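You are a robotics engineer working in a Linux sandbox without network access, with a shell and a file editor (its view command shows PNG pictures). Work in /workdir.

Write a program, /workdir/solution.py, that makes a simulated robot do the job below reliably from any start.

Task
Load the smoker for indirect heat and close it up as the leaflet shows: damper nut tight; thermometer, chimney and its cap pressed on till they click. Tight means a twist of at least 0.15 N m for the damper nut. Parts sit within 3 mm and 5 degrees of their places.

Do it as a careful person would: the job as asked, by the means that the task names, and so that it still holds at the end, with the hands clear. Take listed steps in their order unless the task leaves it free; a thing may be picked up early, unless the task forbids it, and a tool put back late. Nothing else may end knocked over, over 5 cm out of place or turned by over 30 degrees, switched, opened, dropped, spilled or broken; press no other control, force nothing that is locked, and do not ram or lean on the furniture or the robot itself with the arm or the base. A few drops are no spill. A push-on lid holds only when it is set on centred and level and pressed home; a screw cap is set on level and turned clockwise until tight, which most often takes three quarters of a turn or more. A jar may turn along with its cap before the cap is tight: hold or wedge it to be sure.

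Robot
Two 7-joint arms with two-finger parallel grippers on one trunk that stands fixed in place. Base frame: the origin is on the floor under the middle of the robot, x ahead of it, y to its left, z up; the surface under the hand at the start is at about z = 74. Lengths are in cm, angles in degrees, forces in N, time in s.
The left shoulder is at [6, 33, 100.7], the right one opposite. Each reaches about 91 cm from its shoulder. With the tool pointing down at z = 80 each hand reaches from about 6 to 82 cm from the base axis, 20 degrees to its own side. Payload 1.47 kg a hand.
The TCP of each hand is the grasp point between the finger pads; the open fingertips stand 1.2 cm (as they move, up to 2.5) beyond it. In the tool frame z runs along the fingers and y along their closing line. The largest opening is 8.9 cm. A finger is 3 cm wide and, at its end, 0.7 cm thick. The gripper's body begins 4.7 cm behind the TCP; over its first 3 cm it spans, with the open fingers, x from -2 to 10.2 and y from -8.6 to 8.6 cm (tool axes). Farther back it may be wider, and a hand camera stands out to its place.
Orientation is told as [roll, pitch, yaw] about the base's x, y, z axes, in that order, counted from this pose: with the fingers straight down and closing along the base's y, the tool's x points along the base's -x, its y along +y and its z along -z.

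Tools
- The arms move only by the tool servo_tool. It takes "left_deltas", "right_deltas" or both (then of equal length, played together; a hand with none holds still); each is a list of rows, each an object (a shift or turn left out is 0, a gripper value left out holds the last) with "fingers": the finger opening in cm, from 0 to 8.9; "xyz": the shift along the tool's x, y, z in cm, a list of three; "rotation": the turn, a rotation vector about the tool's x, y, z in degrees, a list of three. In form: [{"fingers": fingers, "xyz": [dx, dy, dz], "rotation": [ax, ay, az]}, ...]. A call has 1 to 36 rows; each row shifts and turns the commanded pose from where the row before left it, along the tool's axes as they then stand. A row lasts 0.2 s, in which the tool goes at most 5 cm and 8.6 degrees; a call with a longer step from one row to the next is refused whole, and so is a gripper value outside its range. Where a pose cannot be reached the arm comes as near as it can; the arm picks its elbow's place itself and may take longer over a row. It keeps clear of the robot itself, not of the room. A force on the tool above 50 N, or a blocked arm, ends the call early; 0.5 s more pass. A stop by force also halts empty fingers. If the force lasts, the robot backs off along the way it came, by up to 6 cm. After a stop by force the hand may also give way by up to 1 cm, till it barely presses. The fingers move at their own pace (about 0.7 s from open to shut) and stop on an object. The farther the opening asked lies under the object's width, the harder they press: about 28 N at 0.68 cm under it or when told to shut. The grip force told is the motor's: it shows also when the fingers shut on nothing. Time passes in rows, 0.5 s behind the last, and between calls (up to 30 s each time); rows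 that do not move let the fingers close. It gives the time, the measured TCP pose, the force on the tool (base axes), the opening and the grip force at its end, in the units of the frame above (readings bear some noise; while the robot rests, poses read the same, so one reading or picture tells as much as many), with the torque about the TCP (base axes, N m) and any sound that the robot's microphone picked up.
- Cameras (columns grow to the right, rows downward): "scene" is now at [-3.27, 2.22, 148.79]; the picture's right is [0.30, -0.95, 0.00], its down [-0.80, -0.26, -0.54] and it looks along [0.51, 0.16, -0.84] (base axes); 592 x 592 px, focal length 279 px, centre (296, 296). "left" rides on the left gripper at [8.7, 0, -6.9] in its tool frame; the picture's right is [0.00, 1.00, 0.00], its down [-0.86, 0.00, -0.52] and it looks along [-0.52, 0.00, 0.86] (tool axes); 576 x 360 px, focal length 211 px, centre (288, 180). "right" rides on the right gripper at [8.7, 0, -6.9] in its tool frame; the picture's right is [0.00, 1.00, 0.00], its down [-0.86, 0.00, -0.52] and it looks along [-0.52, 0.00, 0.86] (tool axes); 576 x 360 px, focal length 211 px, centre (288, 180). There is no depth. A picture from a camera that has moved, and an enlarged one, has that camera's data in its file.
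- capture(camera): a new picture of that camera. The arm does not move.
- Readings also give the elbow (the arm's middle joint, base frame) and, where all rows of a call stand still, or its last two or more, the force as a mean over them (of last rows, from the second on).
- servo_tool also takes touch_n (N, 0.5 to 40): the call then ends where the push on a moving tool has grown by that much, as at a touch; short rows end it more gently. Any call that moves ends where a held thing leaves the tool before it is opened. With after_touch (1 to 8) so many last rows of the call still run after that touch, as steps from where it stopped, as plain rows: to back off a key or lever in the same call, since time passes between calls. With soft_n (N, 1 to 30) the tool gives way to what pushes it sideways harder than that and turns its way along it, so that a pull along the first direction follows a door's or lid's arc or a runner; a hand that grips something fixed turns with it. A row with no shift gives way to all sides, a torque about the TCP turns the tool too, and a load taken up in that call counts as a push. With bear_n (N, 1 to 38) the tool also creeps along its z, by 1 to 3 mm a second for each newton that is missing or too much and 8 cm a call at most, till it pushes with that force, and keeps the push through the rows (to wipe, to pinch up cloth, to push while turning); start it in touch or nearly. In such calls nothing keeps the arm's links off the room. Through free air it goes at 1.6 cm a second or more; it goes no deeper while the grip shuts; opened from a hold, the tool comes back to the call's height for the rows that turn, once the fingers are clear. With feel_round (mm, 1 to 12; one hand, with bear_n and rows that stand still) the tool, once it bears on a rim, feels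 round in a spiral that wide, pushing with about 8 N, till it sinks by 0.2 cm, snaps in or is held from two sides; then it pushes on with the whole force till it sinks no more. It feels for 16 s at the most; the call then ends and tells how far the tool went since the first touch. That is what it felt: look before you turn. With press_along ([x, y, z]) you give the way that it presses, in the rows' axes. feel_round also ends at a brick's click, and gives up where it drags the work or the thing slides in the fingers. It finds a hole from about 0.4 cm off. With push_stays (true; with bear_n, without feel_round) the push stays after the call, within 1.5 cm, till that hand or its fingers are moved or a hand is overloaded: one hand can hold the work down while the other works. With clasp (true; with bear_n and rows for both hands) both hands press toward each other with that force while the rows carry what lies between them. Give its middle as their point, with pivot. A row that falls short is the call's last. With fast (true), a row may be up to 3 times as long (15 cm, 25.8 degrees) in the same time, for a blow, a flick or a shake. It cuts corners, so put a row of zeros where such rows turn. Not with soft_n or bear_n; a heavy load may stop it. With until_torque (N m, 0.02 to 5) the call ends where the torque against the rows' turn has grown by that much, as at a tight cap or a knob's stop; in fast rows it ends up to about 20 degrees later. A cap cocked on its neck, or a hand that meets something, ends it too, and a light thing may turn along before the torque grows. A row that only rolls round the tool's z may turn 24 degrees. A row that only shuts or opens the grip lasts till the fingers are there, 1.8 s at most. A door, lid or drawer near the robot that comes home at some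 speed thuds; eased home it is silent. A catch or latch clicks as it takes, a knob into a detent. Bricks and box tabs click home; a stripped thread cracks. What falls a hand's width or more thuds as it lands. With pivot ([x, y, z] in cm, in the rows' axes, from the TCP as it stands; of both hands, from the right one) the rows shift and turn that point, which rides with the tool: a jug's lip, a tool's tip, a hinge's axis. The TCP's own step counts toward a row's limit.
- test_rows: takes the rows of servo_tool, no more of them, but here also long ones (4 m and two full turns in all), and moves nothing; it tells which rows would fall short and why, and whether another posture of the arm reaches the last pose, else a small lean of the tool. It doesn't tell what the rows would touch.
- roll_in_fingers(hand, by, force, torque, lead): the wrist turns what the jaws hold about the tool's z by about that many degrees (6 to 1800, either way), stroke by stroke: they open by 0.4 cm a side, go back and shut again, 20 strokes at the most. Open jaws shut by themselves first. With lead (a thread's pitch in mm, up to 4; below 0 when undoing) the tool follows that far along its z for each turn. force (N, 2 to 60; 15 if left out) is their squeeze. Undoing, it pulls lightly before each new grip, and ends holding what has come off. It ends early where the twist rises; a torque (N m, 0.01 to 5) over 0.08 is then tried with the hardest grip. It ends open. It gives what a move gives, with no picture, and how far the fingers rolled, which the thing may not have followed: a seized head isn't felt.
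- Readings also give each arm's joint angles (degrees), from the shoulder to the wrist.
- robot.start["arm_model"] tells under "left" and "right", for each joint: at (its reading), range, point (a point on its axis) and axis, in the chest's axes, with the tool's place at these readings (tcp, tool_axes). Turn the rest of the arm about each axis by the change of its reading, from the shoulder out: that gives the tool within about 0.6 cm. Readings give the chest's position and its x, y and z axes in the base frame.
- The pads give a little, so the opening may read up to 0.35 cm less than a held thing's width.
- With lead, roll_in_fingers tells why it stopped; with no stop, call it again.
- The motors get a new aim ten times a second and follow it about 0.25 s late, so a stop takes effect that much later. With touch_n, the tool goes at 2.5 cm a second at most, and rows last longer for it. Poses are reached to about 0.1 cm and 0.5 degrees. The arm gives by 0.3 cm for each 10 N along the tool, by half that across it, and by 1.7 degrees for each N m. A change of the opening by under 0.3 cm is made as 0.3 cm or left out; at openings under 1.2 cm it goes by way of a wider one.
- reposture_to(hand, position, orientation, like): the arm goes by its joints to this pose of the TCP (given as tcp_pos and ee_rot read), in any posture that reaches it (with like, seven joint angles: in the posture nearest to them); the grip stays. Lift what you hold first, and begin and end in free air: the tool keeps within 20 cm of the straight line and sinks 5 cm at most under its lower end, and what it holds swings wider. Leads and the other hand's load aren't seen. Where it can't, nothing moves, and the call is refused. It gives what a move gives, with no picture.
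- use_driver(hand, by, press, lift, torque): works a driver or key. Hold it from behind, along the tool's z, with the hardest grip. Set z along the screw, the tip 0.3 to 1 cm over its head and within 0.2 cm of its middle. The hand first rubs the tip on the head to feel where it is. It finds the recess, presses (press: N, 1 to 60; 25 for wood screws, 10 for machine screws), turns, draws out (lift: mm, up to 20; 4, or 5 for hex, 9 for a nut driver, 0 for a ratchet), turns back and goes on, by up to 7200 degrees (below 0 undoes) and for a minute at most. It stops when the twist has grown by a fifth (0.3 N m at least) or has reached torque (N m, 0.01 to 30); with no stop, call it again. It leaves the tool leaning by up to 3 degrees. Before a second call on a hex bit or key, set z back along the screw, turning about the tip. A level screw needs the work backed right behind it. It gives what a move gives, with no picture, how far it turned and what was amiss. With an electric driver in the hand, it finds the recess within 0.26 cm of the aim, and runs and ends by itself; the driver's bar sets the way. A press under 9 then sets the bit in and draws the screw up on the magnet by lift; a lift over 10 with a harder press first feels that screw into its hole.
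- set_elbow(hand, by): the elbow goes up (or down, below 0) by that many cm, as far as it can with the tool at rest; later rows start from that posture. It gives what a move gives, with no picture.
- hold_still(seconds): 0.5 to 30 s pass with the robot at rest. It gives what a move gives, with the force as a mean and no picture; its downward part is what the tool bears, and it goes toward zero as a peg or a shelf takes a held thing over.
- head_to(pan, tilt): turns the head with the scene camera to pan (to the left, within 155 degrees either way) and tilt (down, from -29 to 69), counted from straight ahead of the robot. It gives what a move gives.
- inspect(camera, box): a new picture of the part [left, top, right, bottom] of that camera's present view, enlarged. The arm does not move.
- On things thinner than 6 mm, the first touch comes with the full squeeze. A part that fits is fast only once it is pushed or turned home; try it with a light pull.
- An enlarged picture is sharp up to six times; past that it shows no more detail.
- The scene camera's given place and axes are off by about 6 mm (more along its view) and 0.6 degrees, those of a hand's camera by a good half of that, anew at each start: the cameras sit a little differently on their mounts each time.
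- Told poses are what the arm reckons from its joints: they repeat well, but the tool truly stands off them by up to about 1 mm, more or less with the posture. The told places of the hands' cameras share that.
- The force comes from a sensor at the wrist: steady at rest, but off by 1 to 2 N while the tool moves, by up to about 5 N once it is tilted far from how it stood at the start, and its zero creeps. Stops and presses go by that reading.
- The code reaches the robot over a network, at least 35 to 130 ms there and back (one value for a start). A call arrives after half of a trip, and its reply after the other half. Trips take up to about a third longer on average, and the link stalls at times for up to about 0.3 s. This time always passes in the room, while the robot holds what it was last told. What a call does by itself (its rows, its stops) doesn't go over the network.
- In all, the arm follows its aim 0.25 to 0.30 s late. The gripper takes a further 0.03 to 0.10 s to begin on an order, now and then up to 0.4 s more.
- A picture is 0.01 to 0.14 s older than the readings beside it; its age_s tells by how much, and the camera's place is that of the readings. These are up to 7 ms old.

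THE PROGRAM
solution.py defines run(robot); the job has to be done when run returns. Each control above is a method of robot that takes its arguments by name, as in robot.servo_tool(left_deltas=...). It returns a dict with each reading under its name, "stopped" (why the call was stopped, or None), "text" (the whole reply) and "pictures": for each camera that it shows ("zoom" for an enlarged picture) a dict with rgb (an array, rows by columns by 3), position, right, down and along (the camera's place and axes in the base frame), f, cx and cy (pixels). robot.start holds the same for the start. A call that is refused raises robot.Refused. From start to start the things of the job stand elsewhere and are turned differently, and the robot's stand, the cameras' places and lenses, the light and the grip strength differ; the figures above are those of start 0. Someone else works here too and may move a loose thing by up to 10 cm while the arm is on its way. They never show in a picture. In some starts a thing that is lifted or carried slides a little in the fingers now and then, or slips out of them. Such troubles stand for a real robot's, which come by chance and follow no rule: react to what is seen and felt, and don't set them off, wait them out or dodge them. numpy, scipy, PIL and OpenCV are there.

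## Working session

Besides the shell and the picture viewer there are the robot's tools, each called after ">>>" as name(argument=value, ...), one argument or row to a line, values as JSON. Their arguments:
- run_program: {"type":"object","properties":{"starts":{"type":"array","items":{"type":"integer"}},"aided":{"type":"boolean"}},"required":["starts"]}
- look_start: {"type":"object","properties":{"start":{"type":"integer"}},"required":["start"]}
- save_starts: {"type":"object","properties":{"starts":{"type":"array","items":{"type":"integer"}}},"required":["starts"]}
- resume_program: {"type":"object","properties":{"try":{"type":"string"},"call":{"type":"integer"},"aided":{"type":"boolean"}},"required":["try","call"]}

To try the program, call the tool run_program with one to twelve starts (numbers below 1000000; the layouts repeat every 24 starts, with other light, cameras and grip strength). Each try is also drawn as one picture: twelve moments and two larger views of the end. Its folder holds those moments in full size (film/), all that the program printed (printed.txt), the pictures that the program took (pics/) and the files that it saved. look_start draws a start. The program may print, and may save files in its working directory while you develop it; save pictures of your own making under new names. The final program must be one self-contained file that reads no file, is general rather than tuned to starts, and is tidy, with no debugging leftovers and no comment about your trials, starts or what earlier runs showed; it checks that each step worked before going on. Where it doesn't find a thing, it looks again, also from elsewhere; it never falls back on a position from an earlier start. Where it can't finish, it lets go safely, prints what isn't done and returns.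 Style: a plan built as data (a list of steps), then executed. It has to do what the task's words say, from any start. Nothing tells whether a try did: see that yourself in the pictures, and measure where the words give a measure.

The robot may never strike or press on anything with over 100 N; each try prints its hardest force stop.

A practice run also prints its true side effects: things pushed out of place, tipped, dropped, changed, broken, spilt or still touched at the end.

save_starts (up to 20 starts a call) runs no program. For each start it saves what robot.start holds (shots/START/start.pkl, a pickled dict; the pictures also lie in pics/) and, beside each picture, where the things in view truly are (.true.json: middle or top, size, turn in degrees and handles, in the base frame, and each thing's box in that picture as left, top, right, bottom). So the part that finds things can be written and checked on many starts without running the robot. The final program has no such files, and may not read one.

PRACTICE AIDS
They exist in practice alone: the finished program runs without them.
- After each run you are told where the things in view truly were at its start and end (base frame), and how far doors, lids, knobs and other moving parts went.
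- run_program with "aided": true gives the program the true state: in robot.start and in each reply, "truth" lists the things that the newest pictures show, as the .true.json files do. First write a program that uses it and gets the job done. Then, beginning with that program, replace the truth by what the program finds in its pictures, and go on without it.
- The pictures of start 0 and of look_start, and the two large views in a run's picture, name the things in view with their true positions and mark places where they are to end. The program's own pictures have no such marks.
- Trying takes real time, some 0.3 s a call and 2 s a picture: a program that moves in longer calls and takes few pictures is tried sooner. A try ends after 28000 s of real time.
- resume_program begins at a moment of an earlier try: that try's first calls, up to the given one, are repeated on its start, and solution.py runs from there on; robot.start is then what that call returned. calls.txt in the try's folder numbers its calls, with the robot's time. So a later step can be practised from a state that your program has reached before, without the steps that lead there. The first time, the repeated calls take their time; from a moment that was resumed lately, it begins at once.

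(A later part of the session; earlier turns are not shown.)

```bash
cd /workdir; cat src/40_arm.py src/60_scene.py
```

```text
# --------------------------------------------------------------------------------------------- arm

class Lost(Setback):
    """The part has left the fingers."""


def pace(start, poses, step, angle):
    """Poses along straight lines through the given ones, at most a step and an angle apart."""
    paced = []
    for a, b in zip([start, *poses], poses):
        distance, turned = gap(a, b)
        count = max(int(np.ceil(max(distance / step, turned / angle) - 1e-6)), 1)
        paced += [between(a, b, (k + 1) / count) for k in range(count)]
    return paced


def rows_through(start, poses):
    motions = [motion_of(inverse(a) @ b) for a, b in zip([start, *poses], poses)]
    return [{"xyz": motion[:3].tolist(), "rotation": motion[3:].tolist()} for motion in motions]


AT_EASE = [10, -50, -30, 127, -23, 97, -95]


class Arm:
    """One arm with its gripper and camera. Both arms share the latest readings."""

    def __init__(self, robot, name, readings):
        self.robot, self.name, self.side, self.readings = robot, name, HANDS[name], readings
        self.shoulder = np.add(readings["chest position"], (6, 33 * self.side, 0))
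        self.camera = Camera(readings["pictures"][name]["position"] - (self.pose @ CAMERA_MOUNT)[:3, 3])
        self.load = None              # the thing in the fingers
        self.load_pose = None         # its pose in the tool frame

    def read(self, what):
        return self.readings[f"{self.name}_{what}"]

    @property
    def pose(self):
        pose = frame(*self.read("tcp_pos"))
        pose[:3, :3] = Rotation.from_euler("xyz", self.read("ee_rot"), degrees=True).as_matrix()
        return pose @ DOWN

    @property
    def opening(self):
        return max(self.read("grip_width"), 0.0)

    @property
    def load_points(self):
        return apply(self.load_pose, self.load.kind.shape.surface) if self.load else None

    def take(self, part, pose):
        """Notes that the fingers hold a part at a pose in the tool frame."""
        self.load, self.load_pose = part, pose
        part.pose, part.base, part.views = self.pose @ pose, None, ()

    def release(self):
        self.load.trace, self.load = None, None

    def call(self, control, **arguments):
        try:
            reply = getattr(self.robot, control)(**arguments)
        except self.robot.Refused as refusal:
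            raise Setback(f"the {self.name} arm refused: {refusal}") from refusal
        self.readings.update(reply)
        self.readings["clicks"] += any(sound in str(reply.get("heard")) for sound in ("snap", "click"))
        if self.load:
            self.load.pose = self.pose @ self.load_pose
        return reply

    def servo(self, rows, **options):
        """Plays the rows. Returns the reply of the call that was stopped, or else of the last."""
        for first in range(0, len(rows), 36):
            reply = self.call("servo_tool", **{f"{self.name}_deltas": rows[first:first + 36]}, **options)
            if reply["stopped"]:
                break
        if self.load and not self.grips():
            raise Lost(f"the {self.load.kind.name} left the fingers")
        return reply

    def grips(self):
        return self.opening > 0.12 and self.read("gripper_force") > 1

    def move(self, *poses, step=3.5, opening=None):
        """Moves through free air. Fingers that are to open do so at the end, and those that are to close do so first."""
        rows = rows_through(self.pose, pace(self.pose, poses, step, 8.2)) + [{}]
        if opening is not None and abs(opening - self.opening) > 0.15:
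            fingers = [{"fingers": float(opening)}, {}, {}]
            rows = fingers + rows if opening < self.opening else rows[:-1] + fingers
        reply = self.servo(rows)
        distance, angle = gap(self.pose, poses[-1])
        if reply["stopped"] or distance > 1 or angle > 4:
            raise Setback(f"the {self.name} arm did not get there: {reply['stopped'] or 'it fell short'}")

    def align(self, pose, within=0.07):
        """Moves a short way, as exactly as the arm can."""
        for _ in range(3):
            distance, angle = gap(self.pose, pose)
            if angle > 0.6:
                self.move(pose, step=1.5)
            elif distance > within:
                self.move(frame(*(pose - self.pose)[:3, 3]) @ self.pose, step=1.5)

    def feel_to(self, pose, force, step=0.4):
        """Moves toward a pose and tells whether it met something. A long way is aimed anew near its end."""
        distance = gap(self.pose, pose)[0]
        stops = [between(pose, self.pose, 1.5 / distance), pose] if distance > 3.2 else [pose]
        return any(self.servo(rows_through(self.pose, pace(self.pose, [stop], step, 2)), touch_n=force)["stopped"]
                   for stop in stops)

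    def blocked_from(self, pose):
        """Feels its way to a pose and tells whether it stayed short of it."""
        self.feel_to(pose, 4)
        return gap(self.pose, pose)[0] > 0.3

    def bear_down(self, force, rows=(), seconds=1.0, **options):
        """Presses straight down, through the rows and for some seconds more."""
        self.servo([*rows, *[{}] * round(seconds / 0.2)], bear_n=force, press_along=(-self.pose[2, :3]).tolist(), **options)

    def rub_to(self, pose, force):
        """Bears down with a force and slides, at the height it is at, to a pose that lies close by."""
        self.bear_down(force, seconds=0.6)
        level = raised(pose, self.pose[2, 3] - pose[2, 3])
        self.bear_down(force, rows_through(self.pose, pace(self.pose, [level], 0.1, 1.5)), 0.2)
        short = frame(*(pose - self.pose)[:2, 3])
        if length(short[:2, 3]) > 0.12:
            self.bear_down(force, rows_through(self.pose, pace(self.pose, [short @ self.pose], 0.1, 1.5)), 0.2)

    def rise(self, by):
        """Goes straight up from a press, after which the arm's aim still lies deeper than the tool."""
        height = self.pose[2, 3] + by
        for _ in range(4):
            if self.pose[2, 3] < height - 0.4:
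                self.servo(rows_through(self.pose, pace(self.pose, [raised(self.pose, by)], 0.7, 8)) + [{}])

    def set_fingers(self, opening):
        self.servo([{"fingers": float(np.clip(opening, 0, 8.9))}, {}])

    @property
    def flipped(self):
        """Whether a long reach has taken the wrist over its dead point, beyond which it has little room."""
        roll, bend = self.read("joint angles")[4:6]
        return abs(roll) > 90 and bend < -15

    @property
    def awkward(self):
        return self.flipped or self.read("elbow")[2] < 118 or np.abs(self.read("joint angles")[:3]).max() > 100

    def ease_to(self, pose):
        """Goes by the joints to a pose, and to an easy posture there. This takes much free air."""
        angles = Rotation.from_matrix((pose @ DOWN)[:3, :3]).as_euler("xyz", degrees=True)
        self.call("reposture_to", hand=self.name, position=pose[:3, 3].tolist(), orientation=angles.tolist(), like=AT_EASE)

    def can_follow(self, poses):
        kept = [poses[i] for i in np.unique(np.linspace(len(poses) - 1, 0, 34).round().astype(int))]
        reply = self.call("test_rows", **{f"{self.name}_deltas": rows_through(self.pose, kept)})
        return f"{self.name} hand would fall short" not in reply

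    def look(self, points=None):
        """A view from the hand, enlarged to the points if there are any."""
        box = np.array([0, 0, 576, 360])
        if points is not None:
            local = apply(inverse(self.pose @ CAMERA_MOUNT @ twist(self.camera.offset)), points)
            lens = self.robot.start["pictures"][self.name]
            pixels = np.clip(lens["f"] * local[:, :2] / np.maximum(local[:, 2:], 1) + box[2:] / 2, 0, box[2:])
            size = box[2:] * np.clip(((np.ptp(pixels, axis=0) + 16) / box[2:]).max(), 0.2, 1)
            corner = np.clip((pixels.min(0) + pixels.max(0) - size) / 2, 0, box[2:] - size)
            box = np.r_[corner, corner + size].round().astype(int)
        if box[2] - box[0] > 520:
            picture = self.call("capture", camera=self.name)["pictures"][self.name]
        else:
            picture = self.call("inspect", camera=self.name, box=box.tolist())["pictures"]["zoom"]
        return View(picture, self.camera, self.opening)

    def look_at(self, thing):
        shape = thing.kind.shape
        return self.look(apply(thing.pose, shape.middle + 1.4 * (shape.hull - shape.middle)))

    def effort(self, poses):
        """What it takes the arm to go to each of the poses; infinity for those near its limits."""
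        strain, turns = self.strain(poses), self.heading(poses)[0] - self.heading(self.pose)[0]
        ways = length(poses[:, :3, 3] - self.pose[:3, 3])
        return np.where(strain < 0.9, strain + ways / 60 + np.abs(turns) / 200, np.inf)

    def heading(self, poses):
        """The tool's yaw, counted within the range that the last joint can turn through."""
        out = poses[..., :3, 3] - 24.7 * poses[..., :3, 2] - self.shoulder
        azimuth = np.degrees(np.arctan2(out[..., 1], out[..., 0]))
        turned = self.side * (yaw_of(poses @ DOWN) - azimuth) % 360
        return azimuth + self.side * turned, turned

    def forearm(self, poses):
        """Where the wrist joint lies from the shoulder, and by what angle the forearm dips toward it."""
        along = poses[..., :3, 2]
        back = self.shoulder - (poses[..., :3, 3] - 24.7 * along)
        out = 7.6 * unit(back - np.sum(back * along, axis=-1, keepdims=True) * along) - back
        reach = length(out)
        spread = np.arccos(np.clip((35.1 ** 2 + reach ** 2 - 29.8 ** 2) / (70.2 * reach), -1, 1))
        return out, np.degrees(spread - np.arcsin(out[..., 2] / reach)) + 12.7

    def links(self, poses):
        """Points in the middle of the wrist's motor and of the forearm, taken to hang low, as arrays of x, y and z."""
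        out, dip = self.forearm(poses)
        back = unit(np.c_[-unit(out[:, :2]), np.tan(np.radians(np.clip(dip / 2, -80, 60)))])
        across = unit(np.cross(poses[:, :3, 2], back))
        return np.transpose(self.shoulder + out + [-5 * across, 5 * across, 0 * back, 7 * back, 14 * back, 21 * back])

    def strain(self, poses):
        """How hard the poses are for the arm: nothing when they are easy, 1 at the limit of what is safe."""
        along, (out, dip) = poses[..., :3, 2], self.forearm(poses)
        reach = length(out)
        bend = np.degrees(np.arctan2(-along[..., 2], np.sum(along[..., :2] * unit(out[..., :2]), axis=-1))) - dip
        return np.max([np.zeros_like(reach), (reach - 56) / 7, (22 - reach) / 8, (15 - bend) / 40,
                       (np.abs(self.heading(poses)[1] - 176) - 125) / 42], axis=0)
# ------------------------------------------------------------------------------------------- scene

SEEN = 0.3                        # the least support of a thing that is where it is taken to be
LIKELY = 0.4                      # the least support that bears out a guess
SURE = 0.5                        # the support that leaves no doubt about its pose
CLEARLY = 0.2                     # the gain in support from which a thing counts as having moved
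SEARCH_ORDER = [[FIREBOX, LID], [BASKET, PAN, GRATE, BOARD, MEAT, STICK], [BAFFLE],
                [BRIQUETTE, CUP, DAMPER, NUT, THERMOMETER, PIPE, CAP]]
FLOORS = {BOARD: 0.8, FIREBOX: 2.9, PAN: 0.15, GRATE: 0.47, LID: 6.2}
PARKED = {name: frame(26, 52 * side, 110, 100 * side) @ DOWN for name, side in HANDS.items()}


class Scene:
    """What stands on the bench, and the arms that move about over it and look at it."""

    def __init__(self, robot, kinds):
        self.readings = dict(robot.start, clicks=0)
        self.arms = [Arm(robot, name, self.readings) for name in HANDS]
        self.bench = Thing(BENCH, frame(), found=False)
        self.inventory = [self.bench] + [Thing(kind, frame(), found=False) for kind in kinds]
        self.asides = cycle((0, 4, -4, 2, -2))

    @property
    def clicks(self):
        return self.readings["clicks"]

    @property
    def things(self):
        return [thing for thing in self.inventory if all(link.found for link in thing.stack)]

    @property
    def standing(self):
        return [thing for thing in self.things if all(arm.load not in thing.stack for arm in self.arms)]

    def besides(self, thing):
        return [other for other in self.things if other is not thing]

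    def relief(self, without=None):
        return Relief([thing for thing in self.standing if without not in thing.stack])

    def relocate(self, thing, pose):
        """Moves a thing in the model, and with it all that rests on it."""
        for other in self.inventory:
            if other.base is thing:
                self.relocate(other, pose @ inverse(thing.pose) @ other.pose)
        thing.pose = pose

    @contextmanager
    def supposing(self, thing, pose):
        """Has a thing at another pose in the model, for the time being."""
        real = thing.pose
        self.relocate(thing, pose)
        yield
        self.relocate(thing, real)

    # Getting about.

    def go(self, arm, pose, opening=None, then=()):
        """Takes an arm to a pose, round and over everything known, once the other arm is out of the way."""
        if pose is not PARKED[arm.name]:
            self.make_way(arm)
        poses = route(arm, self.relief(), arm.pose, pose, min(arm.opening, 9 if opening is None else opening), arm.load_points)
        if poses is None or not arm.can_follow([*poses, *then]):
            raise Setback(f"there is no way for the {arm.name} arm")
        arm.move(*poses, opening=opening)

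    def make_way(self, arm):
        """Parks the other arm, and this one too if it has to get out of a bad posture first."""
        for other in self.arms:
            if other is not arm or arm.flipped and not arm.load:
                self.park(other)

    def parked(self, arm):
        return gap(arm.pose, PARKED[arm.name])[0] < 3

    def park(self, arm):
        if not self.parked(arm):
            try:
                self.go(arm, PARKED[arm.name])
            except Setback:
                self.withdraw(arm)
            if arm.awkward or not self.parked(arm):
                arm.ease_to(PARKED[arm.name])

    def withdraw(self, arm):
        """Takes an arm up to where it has free air all round. The tool leans outward, which spares the wrist."""
        out, relief = unit((arm.pose[:3, 3] - arm.shoulder) * (1, 1, 0)), self.relief()
        lean = turn(*35 * np.cross(out, (0, 0, 1))) @ frame(yaw=arm.heading(arm.pose)[0])
        free = frame(*arm.shoulder + 45 * out + (0, 0, 12)) @ lean @ DOWN
        with suppress(Setback):
            arm.move(*route(arm, relief, arm.pose, free, arm.opening) or [arm.pose])
        if arm.pose[2, 3] < max(relief.top(arm.pose[:3, 3], 15) + 8, TABLE + 22):
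            raise Setback(f"the {arm.name} arm is stuck")

    def hover_over(self, arm, pose, height, opening=None):
        """The highest pose, up to a height over the given one, that suits the arm and is clear of the shelf."""
        poses = np.array([raised(pose, h) for h in [*np.arange(height, HEAD_ROOM, -0.5), HEAD_ROOM]])
        fine = (arm.strain(poses) < 1.05) & (shelf_room(self.bench, poses, hand_points(opening or arm.opening)) > 1.6)
        return poses[np.argmax(fine) if fine.any() else -1]

    # Looking.

    def survey(self):
        """Looks down on the whole bench, each time from other spots, and finds whatever is not known yet."""
        views, aside = [], next(self.asides)
        for arm, spots in zip(self.arms, ((22, 50), (-28, -2))):
            views += self.overhead(arm, [(41 + aside, y + aside, 95 * arm.side) for y in spots])
        if not self.bench.found:
            for arm in self.arms:
                arm.camera.learn_from_fingers([view for view in views if view.camera is arm.camera])
            self.bench.pose, self.bench.found = find_bench(views), True
        x, y = self.bench.pose[:2, 3]
        for arm, spots in zip(self.arms[::-1], ((-14, -38), (36, 10))):
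            views += self.overhead(arm, [(x + 13 - aside, y + spot + aside, 180) for spot in spots])
        fit([self.bench], views)
        area = np.array([(x - 36, y - 60), (x + 34, y + 60)])
        self.take_stock(views, area)
        fit([thing for thing in self.standing if thing.kind in (FIREBOX, LID, BASKET, PAN, STICK) and not thing.base],
            views, self.things, calibrate=True)
        for thing in self.standing[1:]:
            if not thing.base and thing.views:
                fit([thing], thing.views, self.things, reach=0.3)
        for thing in self.inventory[1:]:
            if not thing.found or not thing.base and thing.support < LIKELY:
                self.track_down(thing, views, area, (TABLE, TABLE + FLOORS[BOARD]))

    def overhead(self, arm, spots):
        views = []
        for x, y, heading in spots:
            pose = looking_at(np.array([x, y, TABLE]), 39, heading, 90)
            if self.bench.found:
                self.go(arm, pose, 8.9)
            else:
                arm.move(*sweep_poses(arm, arm.pose, pose), opening=8.9)
            views += [arm.look(), arm.look(block(-18, 18, -18, 18, 0, 0) + (x, y, TABLE))]
        return views

    def look_round(self, point, radius, count, wider=()):
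        """Views of what lies within a radius of a point, and within any wider ones, from as many sides as asked."""
        relief, views = self.relief(), []
        poses = np.array([looking_at(point, max(22, 1.8 * radius) + farther, heading, elevation)
                          for farther, heading, elevation in product((0, 8, 18), range(0, 360, 20), (90, 75, 60, 48, 35))])
        eyes, targets = (poses @ CAMERA_MOUNT)[:, :3, 3], point + block(-1.5, 1.5, -1.5, 1.5, 0.5, 0.5)
        screens = [thing for thing in self.standing if length(thing.middle - point) > 2]
        costs = np.array([4 * hidden_by(screens, targets, eye).mean() for eye in eyes])
        room = shelf_room(self.bench, poses, hand_points(8.9))
        costs += length(eyes - point) / 20 + (tilt_of(poses @ DOWN) / 60) ** 2 + np.interp(room, (1.4, 3), (2, 0))
        costs += angle_between(eyes - point, np.array([0, 0, 1])) > 50
        costs[(relief.hand_lift(poses, 8.9, 2) > -2) | (room < 1.4)] = np.inf
        for _ in range(count + 3):
            totals = np.array([np.where(relief.arm_lift(arm, poses) > 0, np.inf, costs + arm.effort(poses)) for arm in self.arms])
            which, index = np.unravel_index(totals.argmin(), totals.shape)
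            if len(views) == count * (1 + len(wider)) or not np.isfinite(totals.min()):
                break
            costs += 3 * np.clip(1 - angle_between(eyes - point, eyes[index] - point) / 40, 0, 1)
            with suppress(Setback):
                self.go(self.arms[which], poses[index], 8.9)
                views += [self.arms[which].look(point + r * np.vstack([np.eye(3), -np.eye(3)])) for r in (radius, *wider)]
        if not views:
            raise Setback("there is nowhere to look from")
        return views

    def shows(self, views, thing):
        """Whether the views take in enough of a thing's place to tell if it is there."""
        spans = [span.sum() for _, _, span in visible_edges(thing, views, self.things).values()]
        return max(spans, default=0) > 2.5 * thing.kind.shape.radius

    def refit(self, thing, views, spread=ON_TABLE, reach=0.7, gain=0.0):
        """Improves a thing's pose by new views. Tells whether they show it within about reach of where it was.

        Its earlier views go on counting unless the new ones clearly show it elsewhere.
        It stays as it is unless its support grows by the gain.
        """
        others, trial = self.besides(thing), Thing(thing.kind, thing.pose)
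        before = support_of(trial, visible_edges(trial, views, others))
        fit([trial], views, others, spread, reach)
        thing.support = trial.support
        if trial.support < SEEN:
            return False
        if thing.views and (trial.support < before + CLEARLY or length(trial.middle - thing.middle) < 0.3):
            views, trial.pose = best_views([*thing.views, *views], thing.middle, 6), thing.pose
            fit([trial], views, others, spread, 0.3)
        thing.views = views
        if not gain or thing.support > before + gain:
            self.relocate(thing, trial.pose)
        return True

    def take_stock(self, views, area, floors=()):
        """Forgets loose things that the views no longer show, and searches them for the missing ones."""
        for thing in self.standing[1:]:
            near = best_views(views, thing.middle, 4)
            if not thing.base and sum(self.shows([view], thing) for view in near) >= 2:
                thing.found = self.refit(thing, near)
        for kinds, least in product(SEARCH_ORDER, (0.55, 0.43, 0.33)):
            missing = [thing for thing in self.inventory if not thing.found and thing.kind in kinds]
            if missing:
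                boards = [(t, TABLE + FLOORS[BOARD]) for t in self.things if t.kind is BOARD and BRIQUETTE in kinds]
                for find in search([thing.kind for thing in missing], views, self.things, area,
                                   [(self.bench, TABLE), *boards, *floors], least):
                    thing = next(thing for thing in missing if thing.kind is find.kind and not thing.found)
                    self.relocate(thing, find.pose)
                    thing.found, thing.support, thing.views = True, find.support, best_views(views, find.middle, 5)

    def floors_near(self, point, within):
        """The level surfaces near a point, as (the thing each belongs to, height)."""
        return [(thing, thing.pose[2, 3] + FLOORS[thing.kind]) for thing in self.standing
                if thing.kind in FLOORS and length((thing.middle - point)[:2]) < thing.kind.shape.radius + within]

    def look_closely(self, thing):
        """Finds out from close by, and from several sides, just how a thing lies."""
        small = thing.kind.small
        views = self.look_round(thing.middle, thing.kind.shape.radius + 3 * small, 2 + small)
        if small:
            heights = [TABLE] + [height for _, height in self.floors_near(thing.middle, 2)]
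            pose_freely(thing, views, self.besides(thing), heights)
            thing.views = views
        else:
            level = min(tilt_of(thing.pose @ flip) for flip in thing.kind.flips) < 0.1
            self.refit(thing, views, ON_TABLE if level else ANY_WAY)

    def examine(self, thing):
        """Takes a close look at a thing, and searches for it if it is not there."""
        middle = thing.middle
        self.look_closely(thing)
        if thing.support < (SEEN if thing.base else SURE):
            self.look_for(thing.stack[0])
            if thing not in self.things or length(thing.middle - middle) > 1:
                raise Setback(f"the {thing.kind.name} is not where it was")

    def look_for(self, thing):
        """Searches round the place where a thing went missing."""
        if thing.found:
            thing.found, thing.base, thing.lost_at = False, None, thing.middle
        near, radius, relief = thing.lost_at, 13 + thing.kind.shape.radius, self.relief()
        spot = np.array([*near[:2] + next(self.asides) / 2, max(TABLE + 3, relief.top(near, 2) - 9)])
        views, area = self.look_round(spot, radius, 3), near[:2] + np.outer((-1, 1), (radius + 8,) * 2)
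        self.take_stock(views, area, [floor for floor in self.floors_near(near, 12) if floor[0].kind is not BOARD])
        if not thing.found or thing.support < SURE + 0.1 * thing.kind.small:
            self.track_down(thing, views, area, np.arange(TABLE, relief.top(near, 8) + 0.5))

    def track_down(self, thing, views, area, heights):
        """Takes a close look at the likeliest places of a thing that is missing or in doubt, and keeps the best."""
        known = [other for other in self.standing if thing not in other.stack]
        guesses = [replace(thing)] * thing.found + hunt(thing.kind, views, known, Relief(known), area, heights)
        tried, best = [], replace(thing, support=LIKELY, found=False)
        for guess in sorted(guesses, key=lambda guess: -guess.support):
            if best.support < SURE and len(tried) < 3 and all(length(guess.middle - middle) > 2 for middle in tried):
                tried.append(guess.middle)
                self.relocate(thing, guess.pose)
                thing.found, thing.views = True, ()
                self.look_closely(thing)
                best = replace(thing) if thing.support > best.support else best
        self.relocate(thing, best.pose)
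        thing.found, thing.support, thing.views = best.found, best.support, best.views

    def find(self, candidates):
        """Those of the things whose place is known. If there are none, they are searched for far and near."""
        def found():
            return [thing for thing in candidates if thing in self.things]

        if not found():
            self.survey()
        if not found() and candidates[0].stack[0].lost_at is not None:
            self.look_for(candidates[0].stack[0])
        if not found():
            raise Setback(f"the {candidates[0].kind.name} is nowhere to be seen")
        return found()
```

```bash
cd /workdir; cat src/50_planning.py; cat dev/dry.sh; cat dev/fake.py; ls dev
```

```text
# ---------------------------------------------------------------------------------------- planning

MAX_TILT = 70                     # of the tool near the bench
CRUISING = TABLE + 11.5           # over the top of every loose thing
HEAD_ROOM = 2.5                   # the hand comes straight down to a part, and leaves it, from at least this height


class Relief:
    """The height of the things that stand about (the bench is the first): coarsely, or finely close to a point."""

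    def __init__(self, things, close_to=None):
        middle, half, self.cell = ((55, 10), 90, 0.5) if close_to is None else (close_to[:2], 32, 0.1)
        self.bench, self.low = things[0], np.array(middle) - half
        self.heights = np.full((int(2 * half / self.cell),) * 2, TABLE, np.float32)
        self.widened = {}
        for thing in [*things[1:], Thing(SURROUNDINGS, self.bench.pose), Thing(PILLARS, frame())]:
            shape = thing.kind.hollow or thing.kind.shape
            for solid, planes in zip(shape.solids, shape.planes):
                self.add(apply(thing.pose, solid), planes @ inverse(thing.pose))

    def add(self, solid, planes):
        cells = (solid[:, :2] - self.low) / self.cell
        first = np.maximum(cells.min(0).round().astype(int), 0)
        last = np.minimum(cells.max(0).round().astype(int) + 1, len(self.heights))
        if np.all(last > first):
            inside = np.zeros(last - first, np.uint8)
            cv2.fillConvexPoly(inside, cv2.convexHull(((cells - first)[:, ::-1] * 16).round().astype(np.int32)), 1, shift=4)
            index = np.argwhere(inside) + first
            roof = planes[planes[:, 2] > 0.15]
            tops = (-((self.low + self.cell * index) @ roof[:, :2].T + roof[:, 3]) / roof[:, 2]).min(1)
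            self.heights[tuple(index.T)] = np.maximum(self.heights[tuple(index.T)], np.minimum(tops, solid[:, 2].max()))

    def depth(self, x, y, z, margin):
        """For each row of points, how far the deepest lies under the top of what stands within the margin of it."""
        size = 2 * round(margin / self.cell) + 1
        if size not in self.widened:
            self.widened[size] = cv2.dilate(self.heights, cv2.getStructuringElement(cv2.MORPH_ELLIPSE, (size, size)))
        i, j = (np.clip((c - np.float32(low)) / self.cell + 0.5, 0, len(self.heights) - 1).astype(np.int32)
                for c, low in zip((x, y), self.low))
        return (self.widened[size][i, j] - z).max(1)

    def lift(self, poses, points, margin):
        """How far each pose would have to rise for the points to clear everything, with a margin sideways."""
        return np.concatenate([[]] + [self.depth(*spread_out(poses[first:first + 200], points), margin)
                                      for first in range(0, len(poses), 200)])

    def top(self, point, margin=0):
        return self.lift(frame(*point[:2])[None], np.zeros((1, 3)), margin)[0]

    def arm_lift(self, arm, poses):
        x, y, z = arm.links(poses)
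        return self.depth(x, y, np.where(x > 21, z, np.inf), 6) + 5

    def hand_lift(self, poses, opening, margin):
        fingers, hand = finger_points(round(opening, 1))
        return np.maximum(self.lift(poses, fingers, margin) + 0.1, self.lift(poses, hand, margin + 0.4) + 0.5)


def shelf_room(bench, poses, points):
    """How far the points keep from the shelf and the leaflet at each of the poses."""
    x, y, z = spread_out(inverse(bench.pose) @ poses, points)
    return np.max([21.9 + 0.31 * np.maximum(z - 19, 0) - x, np.abs(y) - 22.4, 15.5 - z], axis=0).min(1)


def sweep_poses(arm, start, end):
    """Poses from start to end; the tool turns the way that the last joint allows."""
    yaws = [arm.heading(pose)[0] for pose in (start, end)]
    leans = [motion_of(pose @ DOWN @ frame(yaw=-yaw)) for pose, yaw in zip((start, end), yaws)]
    change = leans[1] - leans[0]
    count = int(max(length(change[:3]) / 2.5, np.hypot(length(change[3:]), yaws[1] - yaws[0]) / 7.5)) + 1
    return [twist(leans[0] + share * change) @ frame(yaw=yaws[0] + share * (yaws[1] - yaws[0])) @ DOWN
            for share in np.linspace(0, 1, count + 1)]


def route(arm, relief, start, end, opening, load=None):
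    """Poses that lead from start to end over everything known; None if there are none.

    load holds the points of what the hand carries, in the tool frame. Where it can, a long way also clears
    whatever may have been put in it unseen. Where the shelf is in the way the hand first draws back to a line,
    and the less room there is, the closer together the poses lie.
    """
    points = np.vstack([hand_points(opening), *([] if load is None else [load[::2]])])
    ends = np.array([start, end])
    allowed, room = max(1.15, *arm.strain(ends) + 0.05), shelf_room(relief.bench, ends, points).min() - 0.1
    cautions = [(2, CRUISING), (2, 0), (1, 0), (0.5, 0)][0 if length((end - start)[:2, 3]) > 6 else 1:]
    for (margin, floor), (line, aside) in product(cautions, [(99, 0), *product((14, 8, 4, 0, -6, -12), (0, 12, -12))]):
        backs = [min(relief.bench.pose[0, 3] + line - pose[0, 3], 0) for pose in (start, end)]
        if line < 99 and not any(backs):
            continue
        stops = [start, *(frame(back, aside * (back < 0)) @ pose for back, pose in zip(backs, (start, end))), end]
        poses = np.array([pose for a, b in zip(stops, stops[1:]) if max(gap(a, b)) > 1e-3
                          for pose in sweep_poses(arm, a, b)] or [end])
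        high = poses.copy()
        high[:, 2, 3] += np.maximum(floor - spread_out(poses, points)[2].min(1), 0)
        spare = (arm.strain(high) < 1) & (shelf_room(relief.bench, high, points) > 3)
        needed = poses[:, 2, 3] + np.maximum(relief.lift(poses, points, margin) + 0.75 * margin, relief.arm_lift(arm, poses))
        needed[[0, -1]] = np.maximum(needed[[0, -1]], poses[[0, -1], 2, 3])
        needed = np.maximum(maximum_filter1d(needed, 3), spare * high[:, 2, 3])
        poses[:, 2, 3] = np.maximum(poses[:, 2, 3], np.minimum(np.maximum.accumulate(needed),
                                                              np.maximum.accumulate(needed[::-1])[::-1]))
        least = 0.8 * margin if margin > 0.5 else min(0.4, room)
        if arm.strain(poses).max() < allowed and shelf_room(relief.bench, poses, points).min() > least:
            poses = pace(start, [*poses, end], 1.4 * margin, 4 * margin)
            if shelf_room(relief.bench, np.array(poses), points).min() > least:
                return poses
    return None


@lru_cache
def grips_of(hold):
    """The tool poses of a hold, in the part's frame, as it closes and as it carries; and their costs."""
    grips = []
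    for (i, point), (j, depth), pitch, roll, spin, side in product(enumerate(hold.points), enumerate(hold.depths),
                                                                   hold.pitches, hold.rolls, hold.spins, hold.sides):
        if side * pitch >= 0 and (pitch or not side):
            square = frame(*point, spin) @ DOWN @ turn(x=hold.slant) @ turn(y=pitch)
            inward = frame(side, 0, depth - fingertip(hold.width))
            closing = square @ turn(x=roll) @ inward
            cost = 0.2 * i + 0.4 * j ** 2 + min(abs(pitch), 60) / 40 + abs(roll) / (5 if hold.squares else 12) + abs(side)
            cost += hold.price
            grips.append((closing, square @ inward if hold.squares else closing, cost))
    return [np.array(column) for column in zip(*grips)]


def touches_of(kind, opening):
    """The tool poses, in a part's frame, that set the fingertips on the middle of its top; and their costs.

    A tool that leans meets a blunt top with the lowest edge of its fingertips, and a pointed one with their face.
    """
    poses, costs = [], []
    for pitch, roll, spin in product(LEANS, (0,) if opening else steps(-24, 24, 8), (0, 90)):
        lean = frame(*kind.shape.middle[:2], kind.shape.corners[:, 2].max(), spin) @ DOWN @ turn(y=pitch) @ turn(x=roll)
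        contact = (0, 0, -0.48 * length(lean[2, :2])) if kind is CAP else np.sign(lean[2, :3].round(2)) * (1.35, 0.6, 0)
        poses.append(lean @ frame(*contact) @ frame(z=-fingertip(opening)))
        costs.append(abs(pitch) / 30 + abs(roll) / 20)
    return np.array(poses), np.array(costs)


class Transfer(NamedTuple):
    cost: float
    arm: Arm
    part: Thing
    origin: np.ndarray            # where it lies
    hold: Hold
    grip: np.ndarray              # the tool in the part's frame as it closes
    carry: np.ndarray             # and as it carries the part
    opening: float                # of the fingers on their way down to the part
    goal: np.ndarray              # the part's pose at the end, as the grip suits it
    drop: float

    @property
    def ends(self):
        """The tool's poses as it grips and as it lets go."""
        return self.origin @ self.grip, raised(self.goal @ self.carry, self.drop)


def release_opening(width):
    return max(width + 0.55, 1.4)


def ease(arms, relief, poses, opening):
    """For each arm, what the poses cost it; infinity where they are out of the question."""
    above = raised(poses, HEAD_ROOM)
    strain = np.array([np.where(relief.arm_lift(arm, poses) > 0, 9, np.maximum(arm.strain(poses), arm.strain(above) - 0.1))
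                       for arm in arms])
    room, fine = np.zeros(len(poses)), strain.min(0) < 1
    room[fine] = np.minimum(*(shelf_room(relief.bench, tried[fine], hand_points(opening)) for tried in (poses, above)))
    cost = np.interp(room, (0.6, 1.2, 3), (4.5, 2, 0)) + (tilt_of(poses @ DOWN) / 40) ** 2 + 2 * strain ** 2
    return np.where((strain < 1) & (room > 0.6), cost, np.inf)


class Site:
    """A part among the other things, as the gripper has to fit round it at a spot."""

    def __init__(self, arms, things, part, spot):
        self.arms, self.things, self.part, self.spot = arms, things, part, spot
        others = [thing for thing in things if thing is not part]
        self.coarse, self.fine = Relief(others), Relief(others, spot)

    @cached_property
    def with_part(self):
        return Relief(self.things, self.spot)

    def pick_costs(self, poses, width):
        """What it costs each arm to grip at the poses, and how wide to open for it."""
        costs, opening = np.full((len(self.arms), len(poses)), np.inf), np.zeros(len(poses))
        left = np.flatnonzero(tilt_of(poses @ DOWN) <= MAX_TILT)
        eased = costs.copy()
        eased[:, left] = ease(self.arms, self.coarse, poses[left], min(width + 1.8, 8.8))
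        left = np.flatnonzero(np.isfinite(eased.min(0)))
        left = left[self.fine.hand_lift(poses[left], width, 0.1) <= 0]
        for room, margin, price in ((0.9, 0.5, 0), (0.6, 0.3, 0.5), (1.3, 0.3, 0.7), (0.35, 0.1, 1.5), (0.9, 0.1, 1.5)):
            wide = min(max(width + 2 * room, 1.3), 8.8)
            clear = self.with_part.hand_lift(poses[left], wide, margin) <= 0
            costs[:, left[clear]], opening[left[clear]] = eased[:, left[clear]] + price, wide
            left = left[~clear]
        return costs, opening

    def place_costs(self, poses, width, max_tilt):
        """What it costs each arm to let go at the poses, and from how much higher it has to do that."""
        price, drop = np.full(len(poses), np.inf), np.zeros(len(poses))
        left = np.flatnonzero(tilt_of(poses @ DOWN) <= max_tilt)
        left = left[np.min([arm.strain(poses[left]) for arm in self.arms], axis=0) < 1.1]
        for margin, extra in ((0.1, 2), (0.3, 0.5), (0.5, 0)):
            lift = np.maximum(*(self.fine.hand_lift(poses[left], wide, margin) for wide in (width, release_opening(width))))
            left, lift = left[lift <= self.part.kind.may_drop], np.maximum(lift[lift <= self.part.kind.may_drop], 0)
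            better = extra + 2.5 * lift < price[left]
            price[left[better]], drop[left[better]] = (extra + 2.5 * lift)[better], lift[better]
        costs, left = np.tile(price, (len(self.arms), 1)), np.flatnonzero(np.isfinite(price))
        lifted = poses[left]
        lifted[:, 2, 3] += drop[left]
        costs[:, left] += ease(self.arms, self.coarse, lifted, release_opening(width))
        return costs, drop


def transfers(arms, part, goals, things, max_tilt):
    """The ways to take a part from where it lies to one of the goal poses, which lie at one spot."""
    here, there = Site(arms, things, part, part.middle), Site(arms, things, part, goals[0][:3, 3])
    found, ups = [], part.kind.symmetries[:, 2, 2]
    overturned = np.where(part.sided & (np.outer(ups, ups) < 0), np.inf, 0)
    for hold in part.kind.holds:
        closing, carrying, costs = grips_of(hold)
        closing, carrying = (part.kind.symmetries[None] @ poses[:, None] for poses in (closing, carrying))
        pick, opening = here.pick_costs(part.pose @ closing.reshape(-1, 4, 4), hold.width)
        pick, opening = pick.reshape(len(arms), len(costs), -1), opening.reshape(len(costs), -1)
        useful = np.flatnonzero(np.isfinite(pick).any(axis=(0, 2)))
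        for goal in goals if len(useful) else ():
            place, drop = there.place_costs(goal @ carrying[useful].reshape(-1, 4, 4), hold.width, max_tilt)
            place, drop = place.reshape(len(arms), len(useful), -1), drop.reshape(len(useful), -1)
            place += abs(tilt_of(goal) - tilt_of(goals[0])) / 4
            for (a, arm), (u, g) in product(enumerate(arms), enumerate(useful)):
                pairs = pick[a, g, :, None] + place[a, u] + overturned
                if np.isfinite(pairs.min()):
                    pairs += np.abs(arm.heading(part.pose @ closing[g])[0][:, None] - arm.heading(goal @ carrying[g])[0]) / 300
                    i, j = np.unravel_index(pairs.argmin(), pairs.shape)
                    found.append(Transfer(costs[g] + pairs[i, j], arm, part, part.pose, hold, closing[g, i], carrying[g, i],
                                          opening[g, i], goal @ carrying[g, j] @ inverse(carrying[g, i]), drop[u, j]))
    return found


def ways_from(pose, distance, headings):
    """For each heading, some poses along a level way that ends at a distance from a pose."""
    return [np.array([frame(*share * distance * np.array([np.cos(heading), np.sin(heading)])) @ pose
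                      for share in (0.25, 0.5, 0.75, 1)]) for heading in np.radians(headings)]


def looking_at(point, distance, heading, elevation):
    """The tool pose whose camera looks at a point, from a heading and down by an elevation."""
    tool = frame(yaw=heading) @ turn(y=elevation - 58.8) @ DOWN
    camera = tool @ CAMERA_MOUNT
    return frame(*(point - distance * camera[:3, 2] - camera[:3, 3])) @ tool
# dry.sh [seed] [layouts]
cd /workdir; python dev/build.py >/dev/null; cd dev; export OMP_NUM_THREADS=1; S=${1:+:$1}; L=${2:-$(seq 0 23)}
for l in $L; do echo $l$S; done | xargs -P2 -n1 python dry.py 2>&1 | sort -n
"""offline planner harness: kinematic fake robot, no vision"""
import sys,pickle,time,json
sys.path.insert(0,'/workdir/dev')
import sol
from sol import *
from off import NAMES,truth,tool_of
import smalltruth
np.set_printoptions(precision=2,suppress=True,linewidth=160)
S0=pickle.load(open('/workdir/runs/016_start24/start0.pkl','rb'))
K={k.name:k for k in list(NAMES.values())+[BENCH]}
class Fake:
    class Refused(Exception): pass
    def __init__(s): s.start=dict(S0); s.P={h:PARKED[h].copy() for h in HANDS}; s.w={h:8.9 for h in HANDS}; s.start.update(s.read()); s.rows=0
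    def read(s):
        r={'stopped':None,'text':''}
        for h,P in s.P.items():
            r[h+'_tcp_pos']=P[:3,3].tolist(); r[h+'_ee_rot']=Rotation.from_matrix((P@DOWN)[:3,:3]).as_euler('xyz',degrees=True).tolist(); r[h+'_grip_width']=s.w[h]; r[h+'_gripper_force']=10; r[h+'_elbow']=[0,0,125]; r[h+'_joint angles']=[0]*7
        return r
    def servo_tool(s,**k):
        for h in HANDS:
            for row in k.get(h+'_deltas',[]):
                s.rows+=1
                s.P[h]=s.P[h]@twist(np.r_[row.get('xyz',[0,0,0]),row.get('rotation',[0,0,0])]); s.w[h]=row.get('fingers',s.w[h])
        return s.read()
    def test_rows(s,**k): return {}
    def reposture_to(s,**k): return s.read()
def restore(path):
    st=pickle.load(open(path,'rb')); job=Job(Fake(),PLAN); I=job.scene.inventory
    for t,x in zip(I,st['things']): t.pose,t.support,t.base,t.found=x[1],x[2],None if x[3] is None else I[x[3]],x[4]
    return job
def world(s):
    if s>=12:
        T=[Thing(K[n],p) for n,p in pickle.load(open(f'/workdir/dev/known/world{s}.pkl','rb'))]
        job=Job(Fake(),PLAN); job.scene.inventory=T; job.scene.bench=T[0]
        return job
    kn,_=pickle.load(open(f'/workdir/dev/known/known{s}.pkl','rb'))
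    T=[Thing(K[n],p) for n,p in kn if K[n] is not PIPE]; x,y,z,yaw=smalltruth.S[s][3]
    T.append(Thing(PIPE,frame(x,y,74,yaw+90)@PIPE.rests[1]))
    if not any(t.kind is CAP for t in T):
        x,y,z,yaw=smalltruth.S[s][4]; T.append(Thing(CAP,frame(x,y,74,yaw)@CAP.rests[1]))
    for t in T: straighten(t)
    job=Job(Fake(),PLAN); job.scene.inventory=T; job.scene.bench=T[0]
    return job
PUTS=[s for s in PLAN if hasattr(s,'place')]
b1.py
b2.py
base0.py
benches.pkl
best.py
build.py
drops.py
dry.py
dry.sh
e1.py
e2.py
e3.py
e4.py
e5.py
e6.py
e7.py
e_.py
ed.py
ev1.py
ev2.py
fake.py
fit.py
fk.py
geo.py
h1.py
h2.py
h3.py
h4.py
hook.py
j7.py
known
leaf.py
leaf2.py
leaf3.py
leaf4.py
leaf5.py
lg.sh
m_box.py
m_lid.py
m_rest.py
mont.py
off.py
p1.py
p2.py
p2.sh
p3.py
p4.py
p40.py
p41.py
p42.py
p5.py
p6.py
par_box.pkl
part.sh
plan_view.py
slides.py
sm.sh
smalltruth.py
snap
sol.py
t1.py
t2.py
t3.py
t4.py
t5.py
t6.py
t7.py
t8.py
tune.py
vm.py
vv.py
x0.py
x1.py
x2.py
x3.py
x4.py
x5.py
x6.py
```

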